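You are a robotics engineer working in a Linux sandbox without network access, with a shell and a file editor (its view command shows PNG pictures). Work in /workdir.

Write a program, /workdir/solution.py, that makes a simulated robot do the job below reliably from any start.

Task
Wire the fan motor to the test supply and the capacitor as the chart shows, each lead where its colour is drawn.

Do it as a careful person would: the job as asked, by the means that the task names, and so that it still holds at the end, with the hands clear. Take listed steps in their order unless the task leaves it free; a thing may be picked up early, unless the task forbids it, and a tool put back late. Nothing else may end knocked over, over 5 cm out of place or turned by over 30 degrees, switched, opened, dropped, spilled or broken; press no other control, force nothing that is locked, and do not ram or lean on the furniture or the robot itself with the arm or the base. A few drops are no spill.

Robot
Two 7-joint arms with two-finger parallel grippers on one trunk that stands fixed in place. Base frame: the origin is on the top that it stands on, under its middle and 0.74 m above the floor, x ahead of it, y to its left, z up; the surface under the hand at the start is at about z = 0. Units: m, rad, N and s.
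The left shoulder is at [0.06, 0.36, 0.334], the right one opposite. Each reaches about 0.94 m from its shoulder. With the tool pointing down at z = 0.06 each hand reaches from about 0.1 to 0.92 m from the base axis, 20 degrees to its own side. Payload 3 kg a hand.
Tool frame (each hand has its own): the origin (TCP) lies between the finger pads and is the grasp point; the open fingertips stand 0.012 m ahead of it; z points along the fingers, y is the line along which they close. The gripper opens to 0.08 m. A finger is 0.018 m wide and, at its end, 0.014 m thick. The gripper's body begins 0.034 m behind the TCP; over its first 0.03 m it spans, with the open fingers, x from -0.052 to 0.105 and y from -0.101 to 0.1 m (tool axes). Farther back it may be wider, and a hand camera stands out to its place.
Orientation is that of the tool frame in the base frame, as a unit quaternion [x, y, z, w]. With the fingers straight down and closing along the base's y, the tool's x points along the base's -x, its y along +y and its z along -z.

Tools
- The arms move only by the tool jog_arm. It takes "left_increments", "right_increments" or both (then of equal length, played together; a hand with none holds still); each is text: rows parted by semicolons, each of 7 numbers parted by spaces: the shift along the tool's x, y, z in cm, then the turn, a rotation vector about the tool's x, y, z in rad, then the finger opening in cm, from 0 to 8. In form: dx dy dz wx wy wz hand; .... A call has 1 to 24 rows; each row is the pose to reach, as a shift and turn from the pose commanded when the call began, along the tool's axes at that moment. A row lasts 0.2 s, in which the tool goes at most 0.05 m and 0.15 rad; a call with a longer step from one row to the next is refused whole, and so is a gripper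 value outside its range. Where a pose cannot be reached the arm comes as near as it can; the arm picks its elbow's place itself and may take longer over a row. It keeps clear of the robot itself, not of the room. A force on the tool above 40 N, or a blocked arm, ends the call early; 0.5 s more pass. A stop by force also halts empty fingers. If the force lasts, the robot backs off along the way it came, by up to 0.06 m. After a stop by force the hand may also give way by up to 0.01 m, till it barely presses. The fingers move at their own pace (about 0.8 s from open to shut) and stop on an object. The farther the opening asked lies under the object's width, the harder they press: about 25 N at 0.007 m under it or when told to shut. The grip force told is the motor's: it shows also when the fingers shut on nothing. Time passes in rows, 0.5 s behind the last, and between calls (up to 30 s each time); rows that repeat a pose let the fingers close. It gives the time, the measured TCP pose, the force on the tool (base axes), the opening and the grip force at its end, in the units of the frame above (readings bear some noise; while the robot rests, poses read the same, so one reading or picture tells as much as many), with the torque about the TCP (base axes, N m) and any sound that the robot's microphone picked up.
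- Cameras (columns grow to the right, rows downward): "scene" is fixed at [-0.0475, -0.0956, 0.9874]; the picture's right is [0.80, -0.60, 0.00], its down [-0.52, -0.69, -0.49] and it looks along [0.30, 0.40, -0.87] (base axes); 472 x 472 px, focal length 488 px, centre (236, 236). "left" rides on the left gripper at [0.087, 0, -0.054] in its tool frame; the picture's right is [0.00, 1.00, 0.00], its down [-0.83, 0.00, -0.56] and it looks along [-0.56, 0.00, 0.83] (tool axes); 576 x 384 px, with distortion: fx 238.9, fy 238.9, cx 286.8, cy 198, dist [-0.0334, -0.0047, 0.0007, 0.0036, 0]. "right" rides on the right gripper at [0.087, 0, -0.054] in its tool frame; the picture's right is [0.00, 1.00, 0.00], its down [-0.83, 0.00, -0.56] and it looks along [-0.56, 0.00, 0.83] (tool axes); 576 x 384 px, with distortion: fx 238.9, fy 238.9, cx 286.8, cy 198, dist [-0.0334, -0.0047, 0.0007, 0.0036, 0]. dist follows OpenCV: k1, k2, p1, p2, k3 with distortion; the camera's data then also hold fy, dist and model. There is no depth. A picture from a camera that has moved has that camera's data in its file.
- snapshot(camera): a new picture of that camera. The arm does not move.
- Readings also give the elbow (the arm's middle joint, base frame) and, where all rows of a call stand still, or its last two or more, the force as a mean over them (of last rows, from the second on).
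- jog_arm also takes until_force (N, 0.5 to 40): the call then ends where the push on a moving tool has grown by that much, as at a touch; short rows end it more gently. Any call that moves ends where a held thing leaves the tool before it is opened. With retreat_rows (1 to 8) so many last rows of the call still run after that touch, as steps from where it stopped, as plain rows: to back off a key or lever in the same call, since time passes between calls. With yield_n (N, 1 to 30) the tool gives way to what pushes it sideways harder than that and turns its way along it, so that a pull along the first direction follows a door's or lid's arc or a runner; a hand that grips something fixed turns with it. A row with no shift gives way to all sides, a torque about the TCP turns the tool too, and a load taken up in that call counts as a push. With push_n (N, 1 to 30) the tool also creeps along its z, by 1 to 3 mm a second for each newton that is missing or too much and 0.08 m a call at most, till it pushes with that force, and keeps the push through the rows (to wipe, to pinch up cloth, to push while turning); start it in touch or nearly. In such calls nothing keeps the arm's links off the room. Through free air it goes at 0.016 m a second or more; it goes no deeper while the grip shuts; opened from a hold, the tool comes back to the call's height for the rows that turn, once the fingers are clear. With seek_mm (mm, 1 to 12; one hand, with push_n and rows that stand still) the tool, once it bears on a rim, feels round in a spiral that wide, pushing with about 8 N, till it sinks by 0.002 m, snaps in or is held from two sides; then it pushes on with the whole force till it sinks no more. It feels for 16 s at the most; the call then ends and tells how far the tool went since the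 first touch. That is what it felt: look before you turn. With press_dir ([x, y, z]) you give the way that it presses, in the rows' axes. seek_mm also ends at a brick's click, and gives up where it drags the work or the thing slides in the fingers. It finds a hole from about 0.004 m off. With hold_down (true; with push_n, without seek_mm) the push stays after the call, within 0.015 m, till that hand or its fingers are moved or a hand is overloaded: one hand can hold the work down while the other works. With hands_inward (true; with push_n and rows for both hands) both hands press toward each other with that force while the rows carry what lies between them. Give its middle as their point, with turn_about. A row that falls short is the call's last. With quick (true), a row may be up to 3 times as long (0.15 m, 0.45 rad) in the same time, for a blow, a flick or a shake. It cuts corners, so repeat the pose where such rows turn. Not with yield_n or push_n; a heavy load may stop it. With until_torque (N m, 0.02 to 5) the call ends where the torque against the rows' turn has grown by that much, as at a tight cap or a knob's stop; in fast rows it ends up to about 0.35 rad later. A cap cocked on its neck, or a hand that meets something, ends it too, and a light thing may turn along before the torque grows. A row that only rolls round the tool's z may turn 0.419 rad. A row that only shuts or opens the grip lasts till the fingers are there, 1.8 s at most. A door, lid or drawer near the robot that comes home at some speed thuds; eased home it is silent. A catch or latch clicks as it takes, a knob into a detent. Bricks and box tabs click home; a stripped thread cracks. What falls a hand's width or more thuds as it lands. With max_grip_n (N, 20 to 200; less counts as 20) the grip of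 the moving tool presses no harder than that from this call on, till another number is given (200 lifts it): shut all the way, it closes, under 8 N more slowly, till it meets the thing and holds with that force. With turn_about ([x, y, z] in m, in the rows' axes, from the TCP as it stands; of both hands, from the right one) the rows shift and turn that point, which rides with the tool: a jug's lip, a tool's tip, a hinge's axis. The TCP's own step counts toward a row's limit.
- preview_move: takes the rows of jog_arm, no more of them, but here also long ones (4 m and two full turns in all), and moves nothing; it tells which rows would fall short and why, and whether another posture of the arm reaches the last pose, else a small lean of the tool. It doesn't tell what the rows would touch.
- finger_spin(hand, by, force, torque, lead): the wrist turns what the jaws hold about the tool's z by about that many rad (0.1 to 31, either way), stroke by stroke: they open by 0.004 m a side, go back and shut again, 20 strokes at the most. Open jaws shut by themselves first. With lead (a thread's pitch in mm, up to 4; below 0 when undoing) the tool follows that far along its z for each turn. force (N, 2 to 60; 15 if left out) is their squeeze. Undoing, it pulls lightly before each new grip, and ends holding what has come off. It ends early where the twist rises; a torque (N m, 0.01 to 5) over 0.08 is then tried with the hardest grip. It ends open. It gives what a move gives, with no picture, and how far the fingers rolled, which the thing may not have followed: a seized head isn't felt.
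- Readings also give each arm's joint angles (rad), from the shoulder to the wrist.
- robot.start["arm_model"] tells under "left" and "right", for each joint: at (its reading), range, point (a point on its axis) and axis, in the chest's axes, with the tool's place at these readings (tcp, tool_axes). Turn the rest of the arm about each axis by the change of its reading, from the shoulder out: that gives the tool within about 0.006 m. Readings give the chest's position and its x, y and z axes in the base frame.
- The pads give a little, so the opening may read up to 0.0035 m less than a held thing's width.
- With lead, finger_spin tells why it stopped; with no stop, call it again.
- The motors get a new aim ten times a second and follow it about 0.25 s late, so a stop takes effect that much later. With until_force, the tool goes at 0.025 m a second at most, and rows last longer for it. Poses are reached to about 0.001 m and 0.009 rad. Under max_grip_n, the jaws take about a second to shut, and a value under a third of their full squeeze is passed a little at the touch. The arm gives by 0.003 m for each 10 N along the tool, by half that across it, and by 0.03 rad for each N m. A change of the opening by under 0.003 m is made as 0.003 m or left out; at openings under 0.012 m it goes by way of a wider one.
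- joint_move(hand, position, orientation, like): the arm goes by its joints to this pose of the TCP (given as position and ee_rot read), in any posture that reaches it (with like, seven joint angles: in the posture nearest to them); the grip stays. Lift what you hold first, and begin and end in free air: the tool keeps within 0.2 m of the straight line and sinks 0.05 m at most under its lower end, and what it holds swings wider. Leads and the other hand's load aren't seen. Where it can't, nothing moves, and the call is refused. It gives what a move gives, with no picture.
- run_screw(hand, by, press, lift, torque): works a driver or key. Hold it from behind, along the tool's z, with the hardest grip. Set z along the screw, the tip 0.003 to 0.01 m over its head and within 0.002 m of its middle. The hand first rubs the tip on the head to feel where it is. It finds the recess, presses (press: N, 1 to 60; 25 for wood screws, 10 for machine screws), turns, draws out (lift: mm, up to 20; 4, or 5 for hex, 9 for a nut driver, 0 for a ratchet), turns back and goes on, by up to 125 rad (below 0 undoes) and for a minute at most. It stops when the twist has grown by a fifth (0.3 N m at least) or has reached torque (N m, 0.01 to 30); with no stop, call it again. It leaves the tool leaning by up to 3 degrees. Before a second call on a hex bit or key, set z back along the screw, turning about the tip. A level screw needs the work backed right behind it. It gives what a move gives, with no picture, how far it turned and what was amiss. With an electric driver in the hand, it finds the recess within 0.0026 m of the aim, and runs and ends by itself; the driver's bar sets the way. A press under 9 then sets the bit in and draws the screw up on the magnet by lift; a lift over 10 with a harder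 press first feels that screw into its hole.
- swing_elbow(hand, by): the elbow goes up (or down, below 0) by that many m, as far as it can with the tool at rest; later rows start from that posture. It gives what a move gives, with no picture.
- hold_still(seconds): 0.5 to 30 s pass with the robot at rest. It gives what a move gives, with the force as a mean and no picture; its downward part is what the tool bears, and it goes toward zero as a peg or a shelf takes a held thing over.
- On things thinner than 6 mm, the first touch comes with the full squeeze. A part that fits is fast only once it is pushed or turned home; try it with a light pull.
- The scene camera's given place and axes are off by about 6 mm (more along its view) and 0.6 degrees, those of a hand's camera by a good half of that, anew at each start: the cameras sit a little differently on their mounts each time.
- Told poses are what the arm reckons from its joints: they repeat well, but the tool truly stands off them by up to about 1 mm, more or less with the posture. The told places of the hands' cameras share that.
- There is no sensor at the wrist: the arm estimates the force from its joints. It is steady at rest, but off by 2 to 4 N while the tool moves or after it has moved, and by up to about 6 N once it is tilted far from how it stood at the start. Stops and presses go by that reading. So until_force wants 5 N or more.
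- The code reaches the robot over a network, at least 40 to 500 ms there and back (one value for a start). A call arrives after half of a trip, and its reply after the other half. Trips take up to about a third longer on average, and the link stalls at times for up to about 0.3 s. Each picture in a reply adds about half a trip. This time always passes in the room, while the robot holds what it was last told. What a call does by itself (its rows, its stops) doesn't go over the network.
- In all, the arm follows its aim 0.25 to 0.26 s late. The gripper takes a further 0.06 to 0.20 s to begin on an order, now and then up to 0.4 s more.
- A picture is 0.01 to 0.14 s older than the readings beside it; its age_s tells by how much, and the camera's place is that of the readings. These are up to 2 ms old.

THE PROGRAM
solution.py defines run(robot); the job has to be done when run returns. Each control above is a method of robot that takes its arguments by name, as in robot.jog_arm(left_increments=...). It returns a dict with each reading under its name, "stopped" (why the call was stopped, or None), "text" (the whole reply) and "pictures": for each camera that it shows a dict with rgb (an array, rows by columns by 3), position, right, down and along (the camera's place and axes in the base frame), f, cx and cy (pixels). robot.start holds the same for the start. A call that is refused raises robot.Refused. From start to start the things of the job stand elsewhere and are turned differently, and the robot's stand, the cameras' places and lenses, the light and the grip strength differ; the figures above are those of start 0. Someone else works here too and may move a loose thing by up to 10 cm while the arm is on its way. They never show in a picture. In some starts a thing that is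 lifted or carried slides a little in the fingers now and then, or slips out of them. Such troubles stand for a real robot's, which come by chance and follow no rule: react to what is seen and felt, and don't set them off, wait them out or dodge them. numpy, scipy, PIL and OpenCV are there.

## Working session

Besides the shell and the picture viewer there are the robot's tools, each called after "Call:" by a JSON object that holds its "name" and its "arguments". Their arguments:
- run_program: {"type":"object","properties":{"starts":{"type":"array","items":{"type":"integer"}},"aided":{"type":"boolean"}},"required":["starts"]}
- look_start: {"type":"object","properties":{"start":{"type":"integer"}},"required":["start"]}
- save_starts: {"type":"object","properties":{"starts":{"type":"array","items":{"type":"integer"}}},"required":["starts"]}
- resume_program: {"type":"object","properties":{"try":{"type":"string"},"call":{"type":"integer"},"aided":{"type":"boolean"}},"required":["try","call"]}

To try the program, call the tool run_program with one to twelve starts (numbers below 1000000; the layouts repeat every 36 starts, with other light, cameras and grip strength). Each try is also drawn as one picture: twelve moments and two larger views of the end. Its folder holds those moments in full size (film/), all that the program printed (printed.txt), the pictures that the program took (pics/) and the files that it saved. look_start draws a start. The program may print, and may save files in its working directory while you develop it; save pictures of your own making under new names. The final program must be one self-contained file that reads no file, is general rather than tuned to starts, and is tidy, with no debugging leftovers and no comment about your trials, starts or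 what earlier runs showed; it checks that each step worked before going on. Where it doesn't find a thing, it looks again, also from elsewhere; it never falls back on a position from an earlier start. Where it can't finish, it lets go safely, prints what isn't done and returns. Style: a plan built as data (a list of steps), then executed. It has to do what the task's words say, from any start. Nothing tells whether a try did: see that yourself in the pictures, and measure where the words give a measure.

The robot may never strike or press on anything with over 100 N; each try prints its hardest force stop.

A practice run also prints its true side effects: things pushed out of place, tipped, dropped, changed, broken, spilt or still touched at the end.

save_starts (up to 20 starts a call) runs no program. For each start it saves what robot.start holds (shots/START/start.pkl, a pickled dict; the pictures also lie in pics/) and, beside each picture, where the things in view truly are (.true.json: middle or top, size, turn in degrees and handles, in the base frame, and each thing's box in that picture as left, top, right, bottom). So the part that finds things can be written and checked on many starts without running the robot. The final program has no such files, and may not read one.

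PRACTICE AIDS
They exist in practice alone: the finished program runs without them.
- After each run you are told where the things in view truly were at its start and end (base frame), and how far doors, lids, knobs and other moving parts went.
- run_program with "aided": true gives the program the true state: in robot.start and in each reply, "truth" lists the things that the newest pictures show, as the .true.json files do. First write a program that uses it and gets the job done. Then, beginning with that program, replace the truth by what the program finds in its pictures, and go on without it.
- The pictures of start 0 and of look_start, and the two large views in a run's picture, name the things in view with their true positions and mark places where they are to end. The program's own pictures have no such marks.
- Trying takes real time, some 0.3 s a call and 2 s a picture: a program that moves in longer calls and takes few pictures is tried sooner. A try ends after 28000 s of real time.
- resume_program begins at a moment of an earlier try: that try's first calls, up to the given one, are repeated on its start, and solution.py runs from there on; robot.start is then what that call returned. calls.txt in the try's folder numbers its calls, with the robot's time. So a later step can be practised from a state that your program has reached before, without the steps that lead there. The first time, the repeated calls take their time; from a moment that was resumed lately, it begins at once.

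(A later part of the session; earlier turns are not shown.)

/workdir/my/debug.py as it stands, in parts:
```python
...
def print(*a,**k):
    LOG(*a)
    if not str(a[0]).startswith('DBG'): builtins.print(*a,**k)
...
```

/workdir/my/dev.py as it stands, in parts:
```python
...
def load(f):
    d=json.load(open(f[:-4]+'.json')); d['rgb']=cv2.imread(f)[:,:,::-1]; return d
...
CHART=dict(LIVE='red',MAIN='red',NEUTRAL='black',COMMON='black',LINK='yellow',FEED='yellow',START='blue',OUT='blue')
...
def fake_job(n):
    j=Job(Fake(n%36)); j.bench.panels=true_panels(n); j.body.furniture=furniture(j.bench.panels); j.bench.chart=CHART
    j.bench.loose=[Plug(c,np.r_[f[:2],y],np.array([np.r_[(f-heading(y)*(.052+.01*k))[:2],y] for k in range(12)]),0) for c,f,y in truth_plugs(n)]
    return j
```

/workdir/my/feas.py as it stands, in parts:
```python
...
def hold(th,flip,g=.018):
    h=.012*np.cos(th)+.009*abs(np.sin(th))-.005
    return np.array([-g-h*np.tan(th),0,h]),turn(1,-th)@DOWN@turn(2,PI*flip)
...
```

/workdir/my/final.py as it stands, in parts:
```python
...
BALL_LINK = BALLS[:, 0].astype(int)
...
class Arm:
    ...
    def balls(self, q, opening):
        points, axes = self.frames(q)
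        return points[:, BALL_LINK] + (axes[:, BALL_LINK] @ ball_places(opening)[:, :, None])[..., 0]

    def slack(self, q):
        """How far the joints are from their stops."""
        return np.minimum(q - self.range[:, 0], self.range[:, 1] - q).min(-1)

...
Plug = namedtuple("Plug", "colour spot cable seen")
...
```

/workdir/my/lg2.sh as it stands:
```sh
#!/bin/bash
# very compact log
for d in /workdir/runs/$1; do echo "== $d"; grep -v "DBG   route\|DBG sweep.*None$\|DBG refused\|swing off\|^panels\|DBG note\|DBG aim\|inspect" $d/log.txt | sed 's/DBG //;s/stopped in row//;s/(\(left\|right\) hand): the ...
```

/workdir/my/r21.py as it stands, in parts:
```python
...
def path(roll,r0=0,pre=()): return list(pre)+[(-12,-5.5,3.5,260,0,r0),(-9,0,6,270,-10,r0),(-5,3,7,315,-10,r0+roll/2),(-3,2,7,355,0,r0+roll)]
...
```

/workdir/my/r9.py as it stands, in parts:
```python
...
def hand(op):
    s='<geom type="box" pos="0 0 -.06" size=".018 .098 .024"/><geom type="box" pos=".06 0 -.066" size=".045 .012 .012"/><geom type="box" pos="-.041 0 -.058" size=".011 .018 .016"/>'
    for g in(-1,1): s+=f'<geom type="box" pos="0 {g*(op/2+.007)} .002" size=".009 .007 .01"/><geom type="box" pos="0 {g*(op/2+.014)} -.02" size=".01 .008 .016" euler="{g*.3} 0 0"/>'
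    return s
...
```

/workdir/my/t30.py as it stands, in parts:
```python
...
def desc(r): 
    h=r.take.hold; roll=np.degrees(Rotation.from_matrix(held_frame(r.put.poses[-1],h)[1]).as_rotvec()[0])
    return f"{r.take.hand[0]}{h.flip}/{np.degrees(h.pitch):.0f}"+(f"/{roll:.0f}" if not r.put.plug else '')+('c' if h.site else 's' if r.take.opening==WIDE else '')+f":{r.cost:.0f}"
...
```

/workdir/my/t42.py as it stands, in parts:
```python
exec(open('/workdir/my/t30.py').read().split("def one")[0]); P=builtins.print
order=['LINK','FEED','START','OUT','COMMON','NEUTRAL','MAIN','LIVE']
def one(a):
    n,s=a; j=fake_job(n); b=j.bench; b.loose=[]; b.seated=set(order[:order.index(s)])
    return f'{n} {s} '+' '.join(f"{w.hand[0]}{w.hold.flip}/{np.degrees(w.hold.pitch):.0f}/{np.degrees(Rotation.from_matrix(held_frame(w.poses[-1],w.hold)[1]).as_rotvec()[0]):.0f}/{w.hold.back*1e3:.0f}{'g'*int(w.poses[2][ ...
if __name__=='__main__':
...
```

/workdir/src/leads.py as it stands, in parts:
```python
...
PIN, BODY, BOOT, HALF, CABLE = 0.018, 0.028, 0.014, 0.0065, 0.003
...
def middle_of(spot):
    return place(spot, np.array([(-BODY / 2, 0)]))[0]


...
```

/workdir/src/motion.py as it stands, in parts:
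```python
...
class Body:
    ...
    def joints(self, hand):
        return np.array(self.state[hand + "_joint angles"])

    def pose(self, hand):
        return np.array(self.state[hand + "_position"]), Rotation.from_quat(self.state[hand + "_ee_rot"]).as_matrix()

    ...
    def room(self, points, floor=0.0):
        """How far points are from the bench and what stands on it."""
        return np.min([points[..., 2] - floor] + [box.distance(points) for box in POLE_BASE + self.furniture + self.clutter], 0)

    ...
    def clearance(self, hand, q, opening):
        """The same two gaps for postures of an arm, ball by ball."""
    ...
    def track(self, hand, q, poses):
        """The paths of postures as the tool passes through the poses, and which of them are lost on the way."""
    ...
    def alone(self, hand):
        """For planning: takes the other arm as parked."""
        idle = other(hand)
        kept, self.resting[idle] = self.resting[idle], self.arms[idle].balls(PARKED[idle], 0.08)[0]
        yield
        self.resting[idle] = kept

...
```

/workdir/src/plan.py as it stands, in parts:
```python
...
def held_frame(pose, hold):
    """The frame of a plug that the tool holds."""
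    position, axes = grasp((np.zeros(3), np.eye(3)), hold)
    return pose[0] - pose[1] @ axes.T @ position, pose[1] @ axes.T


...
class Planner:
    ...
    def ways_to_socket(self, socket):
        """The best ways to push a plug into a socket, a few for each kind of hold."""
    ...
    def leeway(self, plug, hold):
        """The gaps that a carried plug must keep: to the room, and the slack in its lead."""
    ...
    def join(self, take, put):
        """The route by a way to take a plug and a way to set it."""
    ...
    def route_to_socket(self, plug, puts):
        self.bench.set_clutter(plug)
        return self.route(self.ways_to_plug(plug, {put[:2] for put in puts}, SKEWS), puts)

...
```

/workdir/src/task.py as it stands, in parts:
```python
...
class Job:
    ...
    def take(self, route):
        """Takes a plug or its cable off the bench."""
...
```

```bash
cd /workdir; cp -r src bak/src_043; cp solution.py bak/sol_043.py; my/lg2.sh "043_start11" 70
```

```text
== /workdir/runs/043_start11

GO yellow(0.098,0.146,105) r1/0 S cost 13.7 t 60 snap 7 | grip [ 1.4 -0.9 0.2] | before [1.8 0.4 1.9] tilt 99 |p12 [-18.7 -2.9 -2.6] [-8 -1 1] sunk3.6 MISS
the plug did not snap into LINK
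GO yellow(0.092,0.149,109) r1/0 S cost 17.2 t 250 snap 11 | grip [ 1.5 -0.6 0.8] tilt 89 | before [1.8 0.6 3.1] tilt 99 |p12 [-19.5 -3.3 -1. ] [-8 1 -1] sunk2.4 MISS | before [ 1.7 -0. 2.8] tilt 98 |p12 [-19.9 -5.7 4.9] [-7 2 -1] sunk0.0 MISS
the plug did not snap into LINK
GO yellow(0.091,0.154,111) l1/20 skew S cost 20.4 t 458 snap 14 | grip [ 0.5 -0.1 0.8] tilt 89 | before [2.4 0.8 0.6] tilt 89 |p12 [-5.8 -0.8 1.2] [0 0 2] sunk12.4  |p28 [-1.3 -1.4 1.3] SNAP 
GO yellow(0.150,0.155,-111) r1/20 skew S cost 9.6 t 576 snap 16 | grip [ 3.9 -0.5 0.3] | before [4.6 0.6 0. ] tilt 89 |p12 [-6.4 -2.9 0.4] [-1 1 1] sunk14.0  |p28 [-5.9 -2.9 0.4] [-29 1 -1]  |p28 [-1.5 -2.9 0.6] SNAP 
GO blue(0.346,0.048,78) r1/0 S cost 9.5 t 645 snap 18 | grip [-1.7 -0.2 0.5] | before [-2.2 0.5 -0.3] |p12 [-3. -1.5 0.4] [-1 2 1] sunk11.8  |p28 [-1.7 -1. 0.2] [-26 -7 1]  |p28 [-1.6 -0.9 0.1] [-25 -8 -2]  |p30 [-1.3 -0.8 -0.1] [-29 -6 0]  |p30 [-1.5 -0.8 -0.2] [-32 -6 -2]  |KNOCK 12 passed its limit at 46 N (the readin [0.3077, 0.7836, 0.4596] |sweep False 8 0.14 [ 0.3 0.25 -0.32 -0.24 0.11 -0.65 -0.04] [0.24 0.37
the plug did not snap into START
GO blue(0.137,0.055,-92) l1/20 -> (0.170,0.035,150) cost 2.3 t 815 sna | grip [2. 0.2 1.3] |sweep False 8 0.03 [ 0.01 -0.02 -0.02 0.07 0.19 -0.05 0.07] [0.187 0.0
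the left hand was held up on its way
GO blue(0.110,0.064,-160) l1/40 -> (0.170,0.035,150) cost 2.7 t 878 sn | grip [1.4 1.1 0.2] |sweep False 8 0.01 [-0.04 -0.06 0.03 0.12 0.17 -0.08 0.04] [0.161 0.04
the left hand was held up on its way
GO blue(0.107,0.067,-165) l0/0 -> (0.120,0.110,90) cost 4.7 t 917 snap | grip [0.4 1.3 0.2]
GO blue(0.167,0.105,133) l0/0 skew -> (0.145,0.135,90) cost 5.8 t 974  | grip [0.7 0.9 0.9]
GO blue(0.139,0.137,106) r1/0 S cost 13.9 t 1016 snap 36 | grip [ 2.5 -0.1 1.8] tilt 88 |sweep False 8 0.12 [ 0.21 -0.09 -0.25 -0.09 -0.1 -0.21 -0.01] [0.169 0
the right hand was held up on its way
GO blue(0.139,0.140,103) r1/0 S cost 17.8 t 1078 snap 40 | grip [2. 0.2 0.5] |sweep False 8 0.11 [ 0.19 -0.09 -0.23 -0.08 -0.1 -0.21 0. ] [0.169 0.0
the right hand was held up on its way
GO blue(0.139,0.145,93) r1/0 S cost 21.8 t 1144 snap 44 | grip [ 2.2 -0.1 -0.4] tilt 88 |sweep False 8 0.16 [ 0.19 -0.14 -0.25 -0.07 -0.08 -0.27 0.04] [0.166 0
the right hand was held up on its way
GO blue(0.139,0.149,86) r1/12 S cost 5.8 t 1204 snap 48 | grip [ 1.1 -0.5 -0. ] tilt 88 | before [ 0.5 0.5 -0. ] tilt 88 |p12 [-5.8 -1.4 0.7] [-3 0 0] sunk11.7  |p28 [ 1.4 -1.4 -0. ] SNAP 
GO black(0.154,0.761,-126) l0/5 S cost 5.4 t 1286 snap 51 | grip [ 0.8 -0.8 0.2] | before [ 2.8 0.5 -1. ] |p12 [-6.9 -1. 0.5] [-2 1 0] sunk7.3  |p28 [-1.2 -1.7 0.7] SNAP 
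GO black(0.164,0.768,70) l1/20 S cost 2.5 t 1390 snap 53 | grip [3.4 0.2 0.6] | before [2.1 0.9 0.4] |p12 [-1. -1.3 0.7] SNAP sunk12.0 
GO red(0.393,0.660,-75) l0/5 skew S cost 10.7 t 1441 snap 55 | grip [ 2.8 -0.8 0.1] tilt 92 |sweep False 1 0.24 [ 0.19 -0.05 -0.2 0.06 0.31 0.07 -0.32] [0.205 0.61
the left hand was held up on its way
GO red(0.377,0.656,-108) l0/5 S cost 12.3 t 1564 snap 58 | grip [-4.7 -0.6 5.2] tilt 102 |sweep False 1 0.31 [ 0.27 -0.03 -0.28 0.05 0.26 0.05 -0.27] [0.204 0.6 |sweep False 1 0.33 [ 0.27 -0.03 -0.28 0.05 0.26 0.05 -0.28] [0.205 0.6
the left hand was held up on its way
GO red(0.242,0.622,2) l1/40 -> (0.170,0.635,0) cost 9.2 t 1638 snap 60 | grip [-0.7 0.7 2.2] tilt 95
GO red(0.173,0.628,-12) l1/20 -> (0.170,0.660,0) cost 1.6 t 1667 snap  | grip [0.5 1.1 1.9] tilt 95
end 1760.9 ['COMMON', 'FEED', 'LINK', 'NEUTRAL', 'OUT'] |Not wired: LIVE, MAIN, START
```

```bash
cd /workdir; grep -n "sweep False\|KNOCK" runs/043_start11/log.txt | cut -c1-230; grep -B6 -A3 "sweep False 1 0.24" runs/043_start11/log.txt | cut -c1-200; ls runs/043_start11/film | head -20
```

```text
114:DBG KNOCK stopped in row 12 (right hand): the force on the tool passed its limit at 46 N (the readin [0.3077, 0.7836, 0.4596] [0.2397, 0.3722, 0.0523]
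115:DBG sweep False 8 0.14 [ 0.3   0.25 -0.32 -0.24  0.11 -0.65 -0.04] [0.24  0.372 0.052] stopped in row 2 (right hand): the force on the tool changed by as much as was asked; the commanded pose now lies on the row's line, as far
118:DBG sweep False 8 0.1 [ 0.04  0.01 -0.04 -0.02  0.    0.02 -0.01] [0.482 0.193 0.458] None
135:DBG sweep False 8 0.03 [ 0.01 -0.02 -0.02  0.07  0.19 -0.05  0.07] [0.187 0.043 0.041] stopped in row 15 (left hand): the force on the tool changed by as much as was asked; the commanded pose now lies on the row's line, as far
136:DBG sweep False 8 0.07 [-0.06 -0.    0.05 -0.01  0.03 -0.01 -0.04] [0.151 0.071 0.043] None
148:DBG sweep False 8 0.01 [-0.04 -0.06  0.03  0.12  0.17 -0.08  0.04] [0.161 0.046 0.047] stopped in row 9 (left hand): the force on the tool changed by as much as was asked; the commanded pose now lies on the row's line, as far 
149:DBG sweep False 5 0.03 [-0.04  0.01  0.04 -0.01  0.   -0.01 -0.01] [0.131 0.067 0.044] None
186:DBG sweep False 8 0.12 [ 0.21 -0.09 -0.25 -0.09 -0.1  -0.21 -0.01] [0.169 0.084 0.13 ] stopped in row 11 (right hand): the force on the tool changed by as much as was asked; the commanded pose now lies on the row's line, as fa
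197:DBG sweep False 8 0.11 [ 0.19 -0.09 -0.23 -0.08 -0.1  -0.21  0.  ] [0.169 0.08  0.138] stopped in row 11 (right hand): the force on the tool changed by as much as was asked; the commanded pose now lies on the row's line, as fa
198:DBG sweep False 5 0.02 [ 0.   -0.03 -0.01  0.01  0.03 -0.01 -0.  ] [0.142 0.12  0.042] None
208:DBG sweep False 8 0.16 [ 0.19 -0.14 -0.25 -0.07 -0.08 -0.27  0.04] [0.166 0.081 0.141] stopped in row 11 (right hand): the force on the tool changed by as much as was asked; the commanded pose now lies on the row's line, as fa
209:DBG sweep False 5 0.09 [ 0.03 -0.08 -0.04  0.01  0.06 -0.07 -0.01] [0.138 0.125 0.041] None
275:DBG sweep False 1 0.24 [ 0.19 -0.05 -0.2   0.06  0.31  0.07 -0.32] [0.205 0.617 0.098] stopped in row 3 (left hand): the arm was blocked (arm near the robot's body); the commanded pose is now the measured one
298:DBG sweep False 1 0.31 [ 0.27 -0.03 -0.28  0.05  0.26  0.05 -0.27] [0.204 0.616 0.097] stopped in row 3 (left hand): the arm was blocked (arm near the robot's body); the commanded pose is now the measured one
299:DBG sweep False 1 0.33 [ 0.27 -0.03 -0.28  0.05  0.26  0.05 -0.28] [0.205 0.614 0.096] stopped in row 1 (left hand): the arm was blocked (arm near the robot's body); the commanded pose is now the measured one
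DBG sweep True 8 0.09 [ 0.03 -0.1   0.01 -0.01 -0.07  0.06  0.05] [0.27  0.812 0.335] None
DBG sweep True 8 0.15 [ 0.11 -0.15 -0.01 -0.02 -0.12  0.11  0.1 ] [0.207 0.799 0.392] None
DBG sweep True 8 0.06 [ 0.05 -0.06 -0.05 -0.01 -0.06  0.04  0.04] [0.208 0.703 0.254] None
DBG sweep True 5 0.22 [ 0.21 -0.09 -0.23 -0.01 -0.11  0.1   0.06] [0.222 0.673 0.157] None
DBG sweep True 2 0.17 [ 0.17 -0.01 -0.18  0.    0.01  0.02 -0.02] [0.22  0.667 0.117] None
DBG sweep True 1 0.12 [ 0.11 -0.   -0.12  0.    0.   -0.   -0.  ] [0.206 0.648 0.103] None
DBG sweep False 1 0.24 [ 0.19 -0.05 -0.2   0.06  0.31  0.07 -0.32] [0.205 0.617 0.098] stopped in row 3 (left hand): the arm was blocked (arm near the robot's body); the commanded pose is now the meas
DBG sweep True 1 0.56 [ 0.21 -0.02 -0.23  0.05  0.17  0.01 -0.19] [0.204 0.602 0.095] None
DBG sweep True 1 0.23 [ 0.7   0.14 -0.62 -0.14 -0.5  -0.13  0.62] [0.207 0.648 0.103] None
DBG sweep True 8 0.13 [-0.14  0.12  0.13  0.01  0.15 -0.08 -0.11] [0.208 0.702 0.254] None
00_0s.png
01_37s.png
02_97s.png
03_162s.png
04_264s.png
05_397s.png
06_614s.png
07_886s.png
08_1092s.png
09_1276s.png
10_1574s.png
11_1761s.png
```

```bash
cd /workdir; for n in 1 5 8 12 14 17 21 25; do my/lg2.sh "043_start$n" 100 | grep -B1 "^the\|KNOCK\|==" | grep -v "^--" | cut -c1-700; done
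```

```text
== /workdir/runs/043_start1
GO yellow(0.137,0.144,-100) r1/20 skew S cost 9.7 t 286 snap 13 |down [ 14.2 -0.2 -33.5] [-1.0, 0.7, 0.1] None
the fingers did not get down to the yellow lead
GO yellow(0.138,0.147,-99) r1/20 skew S cost 14.0 t 324 snap 15 |down [ 14.6 0.4 -37.6] [-1.4, 2.7, -0.8] None
the fingers did not get down to the yellow lead
GO yellow(0.138,0.146,-99) r1/20 skew S cost 18.0 t 367 snap 17 |down [ 13.6 0.5 -34.3] [-2.6, 2.0, -0.5] None
the fingers did not get down to the yellow lead
== /workdir/runs/043_start5
GO red(0.392,0.740,-82) l0/10 S cost 4.1 t 633 snap 24 | grip [2. 0.2 0.8] | before [1.5 0.5 0.6] |p12 [-6. -0.5 0.5] [-3 -1 -1] sunk5.7  |p28 [-1.8 -0.5 0.8] SNAP 
GO red(0.156,0.773,73) l1/35 S cost 1.8 t 713 snap 26 | grip [0.9 0.5 1.1] | before [ 0.7 -0.3 0.7] |p12 [-5.9 0.5 0.9] [-1 1 0] sunk7.2  |p28 [-5.4 0.5 1.1] [-27 2 -2]  |p14 [-4.7 0.6 0.6] [-14 1 6]  |p14 [-4.7 0.4 0.3] [-15 4 8]  |p14 [-4.5 0.2 -0.6] [-15 4 11]  |p14 [-4.5 0.2 -0.6] [-13 3 8]  |p14 [-4.4 0.3 -0.3] [-14 1 2]  |p14 [-4.2 0.1 0. ] [-15 0 -3]  |p14 [-4.1 0.2 0.5] [-15 1 -6]  |p14 [-4.2 0.4 0.8] [-13 1 -13]  |p14 [-4.2 0.5 0.8] [-13 -2 -18]  |p28 [-4.1 0.5 0.8] [-28 -1 -20]  |p30 [-4.1 0.5 0.8] [-32 -2 -21]  |KNOCK 8 passed its limit at 40 N (the readings [0.2328, 0.6681, 0.0531] [0.494, -0.3595, 0.596] |p30 [-4.1 0.5 0.8] [0 2 0]
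the plug did not snap into LIVE
== /workdir/runs/043_start8

GO yellow(0.198,0.103,121) l1/20 S cost 9.6 t 81 snap 8 | grip [-0.1 -1.2 0.5] | before [0.5 0.7 0.1] w 0.0119 |p12 [-5.1 0.3 0.6] [-4 -2 -2] sunk7.5  |p28 [-4. 0.4 0.7] [-29 -2 -2]  |p14 [-4. 0.4 0.4] [-15 -1 4]  |p14 [-4. 0.2 0.2] [-16 0 9]  |p14 [-3.9 0.3 0.3] [-11 -1 6]  |p14 [-3.8 0.3 0.5] [-12 -2 -1]  |p14 [-3.8 0.4 0.5] [-10 -5 -8]  |p14 [-3.7 0.4 0.7] [-14 -7 -14]  |p14 [-3.6 0.5 0.8] [-13 -7 -16]  |p28 [-3.4 0.6 0.9] [-30 -7 -17]  |KNOCK 3 passed its limit at 42 N (the readings [0.2331, 0.4733, 0.0527] [0.4946, -0.359, 0.5958] |p30 [-3.3 0.6 0.8] [-2 -4 -3] |p30 [-0. 0.4 0.8] SNAP 
== /workdir/runs/043_start12
GO red(0.159,0.773,72) l1/35 S cost 1.8 t 679 snap 27 | grip [ 0.3 0.2 -0.5] | before [-0.6 0.6 -1.3] |p12 [-4.2 -0. 0.7] [-4 1 -2] sunk7.3  |p28 [-3.5 -0. 1.1] [-29 0 -3]  |p14 [-3.3 -0. 0.8] [-15 1 4]  |p14 [-3.1 -0.2 -0.6] [-14 1 7]  |p14 [-2.9 -0.1 -0.3] [-15 0 1]  |p14 [-2.7 -0.2 0.2] [-12 0 -4]  |p14 [-2.6 -0. 0.7] [-14 -2 -7]  |p14 [-2.8 0.1 1. ] [-13 -2 -13]  |p14 [-2.7 0.1 1. ] [-13 -1 -17]  |p28 [-2.7 0.1 1. ] [-28 -3 -18]  |p30 [-2.5 0.1 1.1] [-29 -1 -18]  |p30 [-2.2 0.1 1.5] [-29 -2 -18] 
the plug did not snap into LIVE
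GO red(0.160,0.773,71) l0/31 S cost 2.2 t 758 snap 29 | grip [2.4 0.7 0.2] | before [ 2.1 0.1 -0.1] |p12 [-7.2 0.2 0.7] [-6 0 1] sunk7.2  |p28 [-5.8 0.3 1.3] [-26 -1 0]  |p14 [-6.1 0.1 0.7] [-13 2 3]  |p14 [-6. -0.2 -0.9] [-16 1 8]  |p14 [-5.9 -0.2 -1.5] [-14 0 12]  |p14 [-5.8 -0.3 -1.5] [-15 2 5]  |p14 [-5.8 -0.3 -1.1] [-15 3 -2]  |p14 [-5.6 -0.2 0. ] [-14 0 -6]  |p14 [-5.3 0.1 0.9] [-14 1 -10]  |p14 [-5.2 0.1 1.3] [-16 0 -13]  |p14 [-5.2 0.1 1.4] [-14 2 -19]  |p28 [-5.1 0.1 1.4] [-28 2 -20]  |p30 [-3.9 0.2 2.2] [-31 1 -17]  |p30 [-3.8 0.2 2.2] [-29 0 -19] 
the plug did not snap into LIVE
== /workdir/runs/043_start14
GO yellow(0.124,0.139,-99) r1/20 skew S cost 10.1 t 269 snap 12 | grip [2.7 0.6 0.3] | before [ 2.7 -0.9 -0.2] |p12 [-7.3 0.1 -0.2] [-3 1 0] sunk7.1  |p28 [-5.7 -0.3 0.4] [-28 0 -1]  |p14 [-2.6 0.2 -0.3] SNAP 
GO blue(0.372,0.072,74) r1/0 S cost 10.4 t 346 snap 14 | grip [-0.5 -0.4 0.6] | before [0.2 0.1 0.4] tilt 91 |p12 [-3.4 0.9 0.3] [-2 0 -1] sunk6.8  |p28 [1.4 1. 0.4] SNAP  |KNOCK stopped passed its limit at 59 N (the readings are fro [0.3063, 0.7832, 0.4588] [0.2512, 0.428
the right arm was stopped: stopped passed its limit at 59 N (the readings are from after the stop);  |sweep False 6 0.22 [ 0.2 0.64 0.12 -0.2 -0.13 0.04 -0.25] [0.252 0.428 0.103] 2 changed by as much a
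the right hand was held up on its way
== /workdir/runs/043_start17
GO blue(0.432,0.168,120) l1/20 -> (0.320,0.085,120) cost 1.0 t 318 snap 13 | grip [-0.2 -0.4 0.8] w 0.012
GO blue(0.317,0.084,131) r1/0 S cost 11.0 t 377 snap 16 | grip [-0.7 -0. 0.6] w 0.012 | before [-1. -0.5 0.7] w 0.012 |p12 [-1.3 -0.8 0.1] [0 1 1] sunk13.8  |p28 [ 1.6 -1. -0.3] SNAP  |KNOCK stopped passed its limit at 53 N (the readings are fro [0.3071, 0.7848, 0.4601] [0.2514, 0.426
the right arm was stopped: stopped passed its limit at 53 N (the readings are from after the stop);  |sweep False 5 0.2 [ 0.15 0.48 0.14 -0.21 -0.25 -0.08 -0.29] [0.256 0.423 0.105] 2 changed by as much
the right hand was held up on its way
== /workdir/runs/043_start21
GO yellow(0.141,0.146,-99) r1/20 skew S cost 9.7 t 214 snap 10 |down [ 13.2 -1.2 -32.5] [0.0, 0.9, 0.7] None
the fingers did not get down to the yellow lead
GO yellow(0.141,0.147,-97) r1/20 skew S cost 13.7 t 257 snap 12 |down [ 12.8 -0.1 -34.4] [1.5, -1.0, 1.2] None
the fingers did not get down to the yellow lead
== /workdir/runs/043_start25
GO black(0.155,0.575,-93) l1/35 skew S cost 7.8 t 484 snap 16 | grip [2.6 1.1 0.2] | before [2.6 1.1 0.1] |p12 [-7.9 -0.6 0.9] [-1 1 0] sunk7.5  |p28 [-7.6 -0.6 0.9] [-27 1 -1]  |p14 [-7.3 -0.9 0.4] [-14 2 6]  |p14 [-7.4 -1.2 -0.8] [-14 2 9]  |p14 [-7.2 -1.1 -0.3] [-15 2 1]  |p14 [-7.2 -0.9 0.1] [-13 0 -2]  |p14 [-6.7 -0.8 0.7] [-14 0 -7]  |p14 [-6.7 -0.8 0.7] [-13 -3 -16]  |p14 [-6.7 -0.8 0.8] [-16 -4 -24]  |p28 [-4.6 0. 2.6] [-27 -2 -16]  |p30 [4.6 1.5 6.6] [-29 0 0]  |p30 [4.6 1.4 6.6] [-30 1 0] 
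the plug did not snap into COMMON
```

```bash
cd /workdir; cat > my/pushes.py <<'E'
import re,glob,sys
for d in sorted(sum([glob.glob('/workdir/runs/'+g) for g in sys.argv[1:]],[])):
    out=[]
    for seg in open(d+'/log.txt').read().split('\nGO ')[1:]:
        if '-> socket' not in seg.split('\n')[0]: continue
        h=seg.split('\n')[0].split(); ps=re.findall(r'DBG p(\d+) \[(.*?)\] (SNAP)?',seg); ih=re.findall(r'before inhand \[(.*?)\] tilt (\d+)',seg)
        if not ps: continue
        x0=float(ih[0][0].split()[0]) if ih else 0
        out.append(f"{h[0][:3]} {h[1]}:"+('%.0f'%(float(ps[0][1].split()[0])+x0))+'/'+(ps[-1][0] if ps[-1][2] else 'X')+('' if len(ps)<3 else f'#{len(ps)}')+(f't{ih[0][1]}' if ih and abs(int(ih[0][1])-90)>2 else ''))
    print(d.split('start')[1].rjust(2),' | '.join(out))
E
python my/pushes.py "043_*"
```

```text
 1 yel l1/35:-4/28 | yel r1/20:1/12 | blu r1/0:-8/28#4t87 | blu r1/6:2/12 | bla l1/20:-4/28t94 | bla l1/35:-3/28 | red l0/18:-17/28#8t104 | red l1/35:-3/28
11 yel r1/0:-17/Xt99 | yel r1/0:-18/Xt99 | yel l1/20:-3/28 | yel r1/20:-2/28#3 | blu r1/0:-5/X#5 | blu r1/12:-5/28 | bla l0/5:-4/28 | bla l1/20:1/12
12 yel l1/35:-1/28 | yel r1/20:-5/28 | blu r1/0:-5/28 | blu r1/6:-4/28 | bla l1/20:-2/28 | bla l1/35:1/12 | red l0/10:-4/28 | red l1/35:-5/X#12 | red l0/31:-5/X#14 | red l1/20:-3/28
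14 yel l1/20:-5/28 | yel r1/20:-5/14#3 | blu r1/0:-3/28 | blu r1/6:-2/28t93 | bla l1/20:-3/28t94 | bla l1/35:-4/28 | red l0/10:-4/28t94 | red l1/35:-5/28
15 yel l1/20:-5/28 | yel r1/20:-0/12 | blu r1/6:-16/28#10t106 | blu r1/6:-5/28 | bla l1/20:-5/28 | bla l1/35:-2/28 | red l0/25:-4/28t94 | red l1/35:-6/28
17 yel l1/20:-3/28 | yel r1/20:-4/28 | blu r1/0:-2/28 | blu r1/6:-5/28 | bla l1/20:-5/28 | bla l1/35:-5/28t93 | red l0/10:-4/28 | red l1/35:-5/28
21 yel l1/35:-4/28 | yel r0/18:-17/28#7t102 | blu r1/0:-7/28#3t95 | blu r1/6:-5/28 | bla l1/20:-0/12 | bla l1/35:-4/28 | red l0/18:-12/28#6t82 | red l1/35:-4/28
25 yel r1/0:-6/28 | yel r1/0:-4/28 | blu r1/0:-6/28 | blu r1/12:-1/12 | bla l1/35:-5/X#12 | bla l0/31:-12/28#6t83 | bla l1/20:0/12 | red l0/5:-1/12 | red l1/20:0/12
 5 yel l1/35:-5/28 | yel r1/20:-4/28 | blu r1/0:-6/28 | blu r1/6:-5/28 | bla l1/20:-4/28 | bla l1/35:-0/12 | red l0/10:-4/28 | red l1/35:-5/X#14 | red l0/31:-6/28
 7 yel l1/20:-2/28 | yel r1/20:-3/14#3 | blu r1/0:-6/28 | blu r1/6:-4/28#4 | bla l1/20:-4/28 | bla l1/35:-4/28 | red l0/10:-5/28 | red l1/35:-1/28
 8 yel l1/20:-5/30#12 | yel r1/20:-3/28 | blu r1/0:-5/28 | blu r1/6:-4/28 | bla l1/20:-4/28 | bla l1/35:-4/28 | red l0/10:-6/28 | red l1/35:-1/28
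 9 yel l1/20:-2/28 | yel r1/20:-4/28 | blu r1/0:-12/28#6t81 | blu r1/6:-4/28 | bla l1/20:-1/28 | bla l1/35:-1/12 | red l0/10:-4/28#5 | red l1/35:-4/28
```

```bash
cd /workdir; python - <<'E'
import cv2,numpy as np
f=['02_97s','03_162s','04_264s','05_397s']
ims=[cv2.imread(f'runs/043_start11/film/{n}.png') for n in f]; print(ims[0].shape)
cv2.imwrite('my/z.png',np.vstack([np.hstack(ims[:2]),np.hstack(ims[2:])]))
E
grep -A22 -m1 "^GO yellow" runs/043_start11/log.txt | cut -c1-150
```

```text
(400, 640, 3)
GO yellow(0.098,0.146,105) r1/0  -> socket cost 13.7 t 60 snap 7
DBG note 8 yel(0.050,0.128,108)6 yel(0.099,0.143,106)20 blu(0.293,0.060,79)28 blu(0.344,0.049,78)28
DBG aim [ 1.8 -3.3  0.4] 0.94
   grip inhand [ 1.4 -0.9  0.2] tilt 90 w 0.0122 t 88.2
DBG sweep True 8 0.17 [-0.03 -0.16 -0.02  0.02  0.08 -0.14 -0.03] [0.176 0.051 0.195] None
DBG sweep True 8 0.05 [-0.03 -0.05 -0.   -0.    0.03 -0.04 -0.03] [ 0.219 -0.058  0.373] None
DBG sweep True 8 0.06 [-0.03 -0.05  0.    0.01  0.02 -0.05 -0.03] [ 0.214 -0.021  0.323] None
DBG sweep True 8 0.03 [ 0.   -0.04 -0.01 -0.    0.03 -0.03 -0.01] [0.211 0.082 0.184] None
DBG sweep True 8 0.01 [-0.01  0.02  0.01 -0.   -0.01  0.01  0.  ] [0.21  0.166 0.116] None
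DBG sweep True 8 0.03 [-0.01  0.02  0.02 -0.01 -0.03  0.02  0.01] [0.228 0.322 0.087] None
DBG sweep True 4 0.0 [ 0. -0. -0. -0.  0. -0.  0.] [0.214 0.419 0.078] None
   before inhand [1.8 0.4 1.9] tilt 99 w 0.0122 t 144.2
DBG p12 [-18.7  -2.9  -2.6] [-8 -1  1] sunk3.6 MISS
DBG sweep True 8 0.04 [ 0.01 -0.03 -0.03  0.01  0.02 -0.04  0.  ] [0.212 0.265 0.087] None
DBG sweep True 8 0.08 [ 0.02 -0.08 -0.03  0.    0.06 -0.06 -0.02] [0.21  0.132 0.138] None
DBG sweep True 8 0.14 [-0.03 -0.13 -0.01  0.01  0.08 -0.11 -0.04] [0.213 0.048 0.228] None
DBG sweep True 8 0.09 [-0.08 -0.08  0.01  0.01  0.05 -0.07 -0.06] [ 0.214 -0.067  0.388] None
DBG sweep True 8 0.11 [-0.06 -0.1   0.01  0.01  0.05 -0.1  -0.05] [ 0.208 -0.015  0.307] None
DBG sweep True 8 0.1 [ 0.01 -0.09 -0.02  0.    0.05 -0.08 -0.01] [0.15  0.088 0.13 ] None
DBG sweep True 4 0.01 [ 0. -0. -0. -0.  0. -0. -0.] [0.104 0.123 0.042] None
DBG note 9 yel(0.098,0.146,105)27
the plug did not snap into LINK
DBG note 10 yel(0.094,0.150,105)28
```

View /workdir/my/z.png

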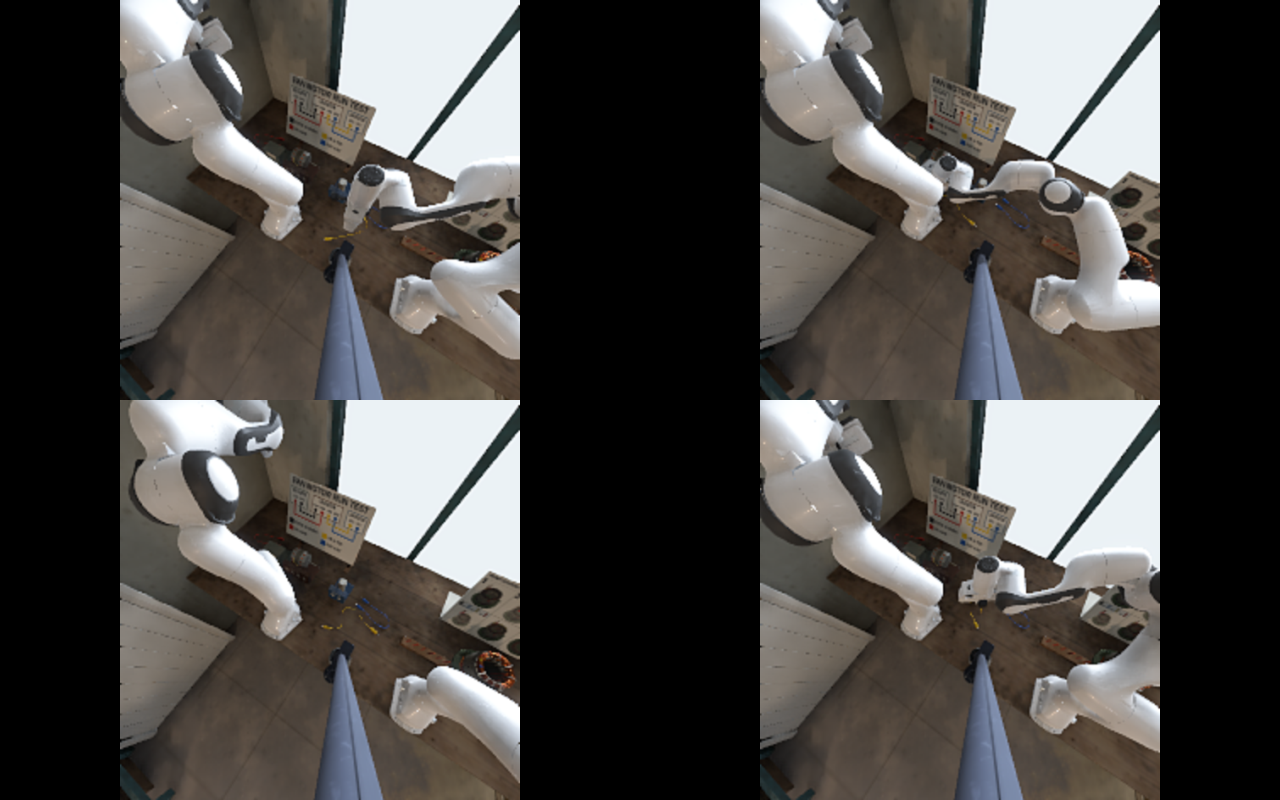

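```bash
cd /workdir; my/lg2.sh "043_*" 60 | grep "^==\|before[^|]*tilt \(8[0-6]\|9[4-9]\|10.\)" | sed 's/|p12.*//' | cut -c1-200; cat > my/t43.py <<'E'
exec(open('/workdir/my/t30.py').read().split("def one")[0]); P=builtins.print
order=['LINK','FEED','START','OUT','COMMON','NEUTRAL','MAIN','LIVE']
n,s=int(sys.argv[1]),sys.argv[2]; x,y,yaw=map(float,sys.argv[3:6])
j=fake_job(n); b=j.bench; pl=j.planner; b.seated=set(order[:order.index(s)])
H=Plug(CHART[s],np.array([x,y,np.radians(yaw)]),np.zeros((0,3)),0); b.loose=[H]
puts=pl.ways_to_socket(s)
if len(sys.argv)>6: puts=[w for w in puts if f"{w.hand[0]}{w.hold.flip}/{np.degrees(w.hold.pitch):.0f}"==sys.argv[6]]
r=pl.route_to_socket(H,puts); P(r and desc(r),r and r.take.hold.back)
if r:
  arm=j.body.arms[r.take.hand]
  with j.body.alone(r.take.hand):
    for q in r.path[-12:]:
        o,a=held_frame(arm.pose(q),r.take.hold); own,room=j.body.clearance(r.take.hand,q[None],.013)
        P('tip',((o+a[:,0]*PIN)*1000).round(),'ypr',Rotation.from_matrix(a).as_euler('ZYX',degrees=True).round(),'lee',(pl.leeway(H,r.take.hold)(*arm.pose(q[None]))[0,:3]*1000).round(1),'own %.1f room %.1f'%(own.min()*1e3,room.min()*1e3))
E
export OMP_NUM_THREADS=1; python my/t43.py 11 LINK .098 .146 105 r1/0;  python my/t43.py 5 START .35 .08 70
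```

```text
== /workdir/runs/043_start1
GO black(0.105,0.823,-153) l1/20 skew S cost 5.3 t 785 snap  | grip [2.6 0.7 1.5] tilt 93 | before [ 3.8 -0.7 1.4] tilt 94 w 0.012 
GO red(0.487,0.784,-72) l0/18 S cost 4.7 t 920 snap 36 | grip [-4.1 -0.2 4.2] tilt 102 | before [-4.6 -0.6 4.5] tilt 104 
== /workdir/runs/043_start11
GO yellow(0.098,0.146,105) r1/0 S cost 13.7 t 60 snap 7 | grip [ 1.4 -0.9 0.2] | before [1.8 0.4 1.9] tilt 99 
GO yellow(0.092,0.149,109) r1/0 S cost 17.2 t 250 snap 11 | grip [ 1.5 -0.6 0.8] tilt 89 | before [1.8 0.6 3.1] tilt 99 
== /workdir/runs/043_start12
== /workdir/runs/043_start14
GO black(0.140,0.766,-116) l1/20 S cost 3.0 t 571 snap 18 | grip [-0.5 -0.6 0.5] | before [ 0.6 -0.4 -1. ] tilt 94 
GO red(0.331,0.768,-73) l0/10 S cost 4.3 t 725 snap 24 | grip [ 2.1 0.4 -0.4] | before [ 2.5 0.8 -0.9] tilt 94 
== /workdir/runs/043_start15
GO blue(0.382,0.146,121) r1/6 skew S cost 13.4 t 308 snap 12 | grip [ 3.4 -0.5 1. ] | before [ 4. -0.9 3.2] tilt 106 
GO red(0.283,0.721,-82) l0/25 S cost 7.9 t 750 snap 27 | grip [-1.6 -0.4 0.2] | before [-0.6 0.1 -0.1] tilt 94 
== /workdir/runs/043_start17
== /workdir/runs/043_start21
GO yellow(0.165,0.135,-87) r0/18 skew S cost 10.2 t 340 snap | grip [-1.6 -0.5 -0.3] w 0.012 | before [1.1 0.4 1. ] tilt 102 w 0.012 
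GO blue(0.419,0.104,86) r1/0 S cost 10.1 t 454 snap 18 | grip [-0.5 -1.2 0.3] | before [ 0.9 -0.5 0.5] tilt 95 w 0.012 
GO red(0.490,0.784,-64) l0/18 S cost 5.0 t 832 snap 30 | grip [-1.3 -0. 1.4] tilt 81 | before [-1.1 0.2 1.6] tilt 82 
== /workdir/runs/043_start25
GO black(0.158,0.582,-54) l0/31 S cost 5.8 t 706 snap 20 | grip [-3.1 -0.2 1.7] tilt 82 | before [-3.6 0.2 2.5] tilt 83 
== /workdir/runs/043_start5
== /workdir/runs/043_start7
== /workdir/runs/043_start8
== /workdir/runs/043_start9
GO blue(0.478,0.119,88) r1/0 S cost 10.5 t 383 snap 17 | grip [-0.1 0.3 1.4] tilt 80 | before [ 1.8 -0.8 2.8] tilt 81 
r1/0/20:14 0.024
tip [248. 196. 104.] ypr [15.  1. -1.] lee [21.9 34.9 72.7] own 38.7 room 25.3
tip [243. 214. 100.] ypr [12.  2.  0.] lee [21.6 37.  76.8] own 27.4 room 25.9
tip [245. 235.  94.] ypr [8. 2. 2.] lee [20.2 35.2 75.5] own 23.4 room 32.3
tip [253. 249.  81.] ypr [5. 3. 2.] lee [26.  34.5 69.9] own 28.5 room 38.0
tip [255. 267.  77.] ypr [3. 3. 3.] lee [43.4 48.2 76.4] own 30.4 room 41.4
tip [258. 286.  76.] ypr [2. 4. 5.] lee [62.3 64.7 79.9] own 23.1 room 38.5
tip [265. 305.  76.] ypr [1. 4. 8.] lee [50.2 52.1 74.9] own 21.2 room 34.1
tip [269. 322.  77.] ypr [-1.  5. 10.] lee [33.  34.1 60.4] own 20.5 room 29.1
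tip [270. 332.  76.] ypr [-2.  5. 10.] lee [23.2 24.  54. ] own 20.2 room 23.2
tip [271. 338.  81.] ypr [-2.  4. 11.] lee [16.8 17.6 51.1] own 19.2 room 21.6
tip [283. 398. 131.] ypr [-1.  0. 20.] lee [36.2 45.5 58.5] own 22.3 room 40.3
tip [256. 420.  70.] ypr [-0. -0. 20.] lee [ 4. 22. 64.] own 0.6 room 10.9
r1/0/20:10 0.024
tip [252. 224. 109.] ypr [21.  2. -1.] lee [24.1 34.3 68.8] own 27.5 room 28.7
tip [254. 237. 107.] ypr [17.  2. -0.] lee [21.8 31.8 62.6] own 25.7 room 27.1
tip [254. 255. 106.] ypr [13.  2.  1.] lee [21.  31.2 59.5] own 25.2 room 27.0
tip [252. 279. 104.] ypr [10.  2.  3.] lee [20.7 32.4 60.9] own 24.0 room 33.9
tip [256. 295.  91.] ypr [7. 4. 4.] lee [21.7 29.3 57.7] own 21.8 room 36.1
tip [263. 306.  78.] ypr [4. 5. 4.] lee [31.6 33.7 59.1] own 21.2 room 29.2
tip [267. 325.  76.] ypr [2. 6. 6.] lee [50.6 51.1 71.5] own 20.2 room 30.7
tip [269. 345.  74.] ypr [0. 8. 9.] lee [60.4 61.2 79. ] own 20.5 room 29.3
tip [268. 363.  72.] ypr [-2. 10. 11.] lee [41.9 42.6 65.4] own 21.2 room 27.9
tip [266. 377.  67.] ypr [-5. 14. 13.] lee [27.7 28.6 56.8] own 21.8 room 23.0
tip [249. 396.  64.] ypr [-11.  23.  14.] lee [14.4 28.  65.2] own 17.6 room 29.3
tip [256. 430.  70.] ypr [ 0.  0. 20.] lee [ 4.  22.  39.6] own 2.9 room 27.1
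```

```bash
cd /workdir; cat > my/t44.py <<'E'
exec(open('/workdir/my/t30.py').read().split("def one")[0]); P=builtins.print
for run,k,x,y,yaw in (('043_start1',14,.137,.144,-100),('043_start21',11,.141,.146,-99),('043_start14',13,.124,.139,-99),('043_start11',17,.150,.155,-111)):
    s=pickle.load(open(f'/workdir/runs/{run}/snap{k:02d}.pkl','rb')); n=int(run.split('start')[1])
    j=fake_job(n); b=j.body; b.state=s['state']; b.resting=s['resting']; arm=b.arms['right']
    P(run,s['hand'],b.joints('right').round(2),b.pose('right')[0],'yaw',np.degrees(np.arctan2(*b.pose('right')[1][1::-1,0])).round())
    p0,R=b.pose('right'); goal=np.r_[middle_of(np.array([x,y,np.radians(yaw)]))[:2],.0165]
    poses=[(p0+(goal-p0)*t,R) for t in np.linspace(0,1,5)]
    path=b.track('right',b.joints('right')[None],poses)[0][0]
    own,room=b.clearance('right',path,.034)
    P('  ',[(round(o.min()*1e3),int(BALL_LINK[o.argmin()])) for o in own],arm.balls(path[2],.034)[0,own[2].argmin()].round(3),'room',[(round(o.min()*1e3),int(BALL_LINK[o.argmin()])) for o in room],'slack',arm.slack(path).round(2),path[-1].round(2))
P(arm.range.T)
E
export OMP_NUM_THREADS=1; python my/t44.py; my/lg2.sh "043_*" 70 | grep "^==\|^GO yellow" | sed 's/| grip.*//;s/snap.*//;s/GO yellow//' | awk '/^==/{printf "\n%s",substr($0,27);c=0;next}{c++; if(c>1) printf " |%s",$0}'
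```

```text
043_start1 right [ 0.43  0.84  0.98  2.02 -0.61  1.03  0.91] [0.1423 0.1631 0.0771] yaw -131.0
   [(6, 8), (6, 8), (6, 8), (7, 8), (8, 8)] [0.103 0.231 0.124] room [(60, 8), (50, 8), (35, 8), (20, 8), (5, 8)] slack [0.88 0.86 0.83 0.81 0.79] [ 0.5   0.94  0.88  2.   -0.69  0.94  0.94]
043_start21 right [ 0.25  1.17  1.23  1.97 -0.96  1.26  1.09] [0.1466 0.1651 0.0763] yaw -130.0
   [(5, 8), (5, 8), (6, 8), (7, 8), (8, 8)] [0.105 0.232 0.123] room [(55, 8), (49, 8), (35, 8), (20, 8), (5, 8)] slack [0.56 0.54 0.53 0.51 0.49] [ 0.3   1.24  1.12  1.95 -1.04  1.18  1.1 ]
043_start14 right [ 0.98  0.53  0.42  2.08 -0.05  0.88  0.55] [0.1294 0.1581 0.0767] yaw -130.0
   [(8, 8), (7, 8), (7, 8), (9, 8), (10, 8)] [0.089 0.225 0.124] room [(65, 8), (50, 8), (35, 8), (20, 8), (5, 8)] slack [0.96 0.96 0.96 0.97 0.97] [ 1.01  0.66  0.38  2.07 -0.1   0.77  0.56]
043_start11 right [ 0.24  1.11  1.18  1.97 -0.87  1.16  1.22] [0.1594 0.172  0.0771] yaw -143.0
   [(6, 8), (6, 8), (5, 8), (6, 8), (6, 8)] [0.134 0.247 0.124] room [(37, 8), (28, 8), (19, 8), (17, 8), (5, 8)] slack [0.62 0.6  0.58 0.56 0.54] [ 0.3   1.18  1.07  1.95 -0.95  1.07  1.23]
[[-2.8623 -1.7279 -2.8623  0.1047 -2.8623 -0.576  -3.6477]
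 [ 2.8623  1.7279  2.8623  3.0369  2.8623  3.1241  2.0769]]

1 |(0.174,0.188,83) l1/35 S cost 12.7 t 140  |(0.137,0.144,-100) r1/20 skew S cost 9.7 t 286  |(0.138,0.147,-99) r1/20 skew S cost 14.0 t 324  |(0.138,0.146,-99) r1/20 skew S cost 18.0 t 367  |(0.138,0.146,-99) l1/0 -> (0.170,0.135,-130) cost 4.6 t 414 s  |(0.178,0.139,-97) r1/20 skew S cost 9.1 t 466 
11 |(0.092,0.149,109) r1/0 S cost 17.2 t 250  |(0.091,0.154,111) l1/20 skew S cost 20.4 t 458  |(0.150,0.155,-111) r1/20 skew S cost 9.6 t 576 
12 |(0.142,0.144,-98) r1/20 skew S cost 9.4 t 205 
14 |(0.213,0.123,52) l1/20 skew S cost 11.9 t 121  |(0.124,0.139,-99) r1/20 skew S cost 10.1 t 269 
15 |(0.126,0.137,-97) r1/20 skew S cost 9.7 t 229 
17 |(0.132,0.131,-94) r1/20 skew S cost 9.2 t 235 
21 |(0.141,0.146,-99) r1/20 skew S cost 9.7 t 214  |(0.141,0.147,-97) r1/20 skew S cost 13.7 t 257  |(0.141,0.147,-98) l0/-40 -> (0.170,0.135,-70) cost 3.2 t 299   |(0.165,0.135,-87) r0/18 skew S cost 10.2 t 340 
25 |(0.121,0.118,-99) r1/0 S cost 6.4 t 211 
5 |(0.170,0.192,90) l1/35 S cost 11.9 t 127  |(0.134,0.142,-99) r1/20 skew S cost 9.6 t 265 
7 |(0.138,0.136,-94) r1/20 skew S cost 9.2 t 200 
8 |(0.128,0.135,-93) r1/20 skew S cost 9.9 t 366 
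9 |(0.302,0.086,81) l1/20 S cost 9.1 t 177  |(0.150,0.137,-87) r1/20 skew S cost 9.0 t 310 
```

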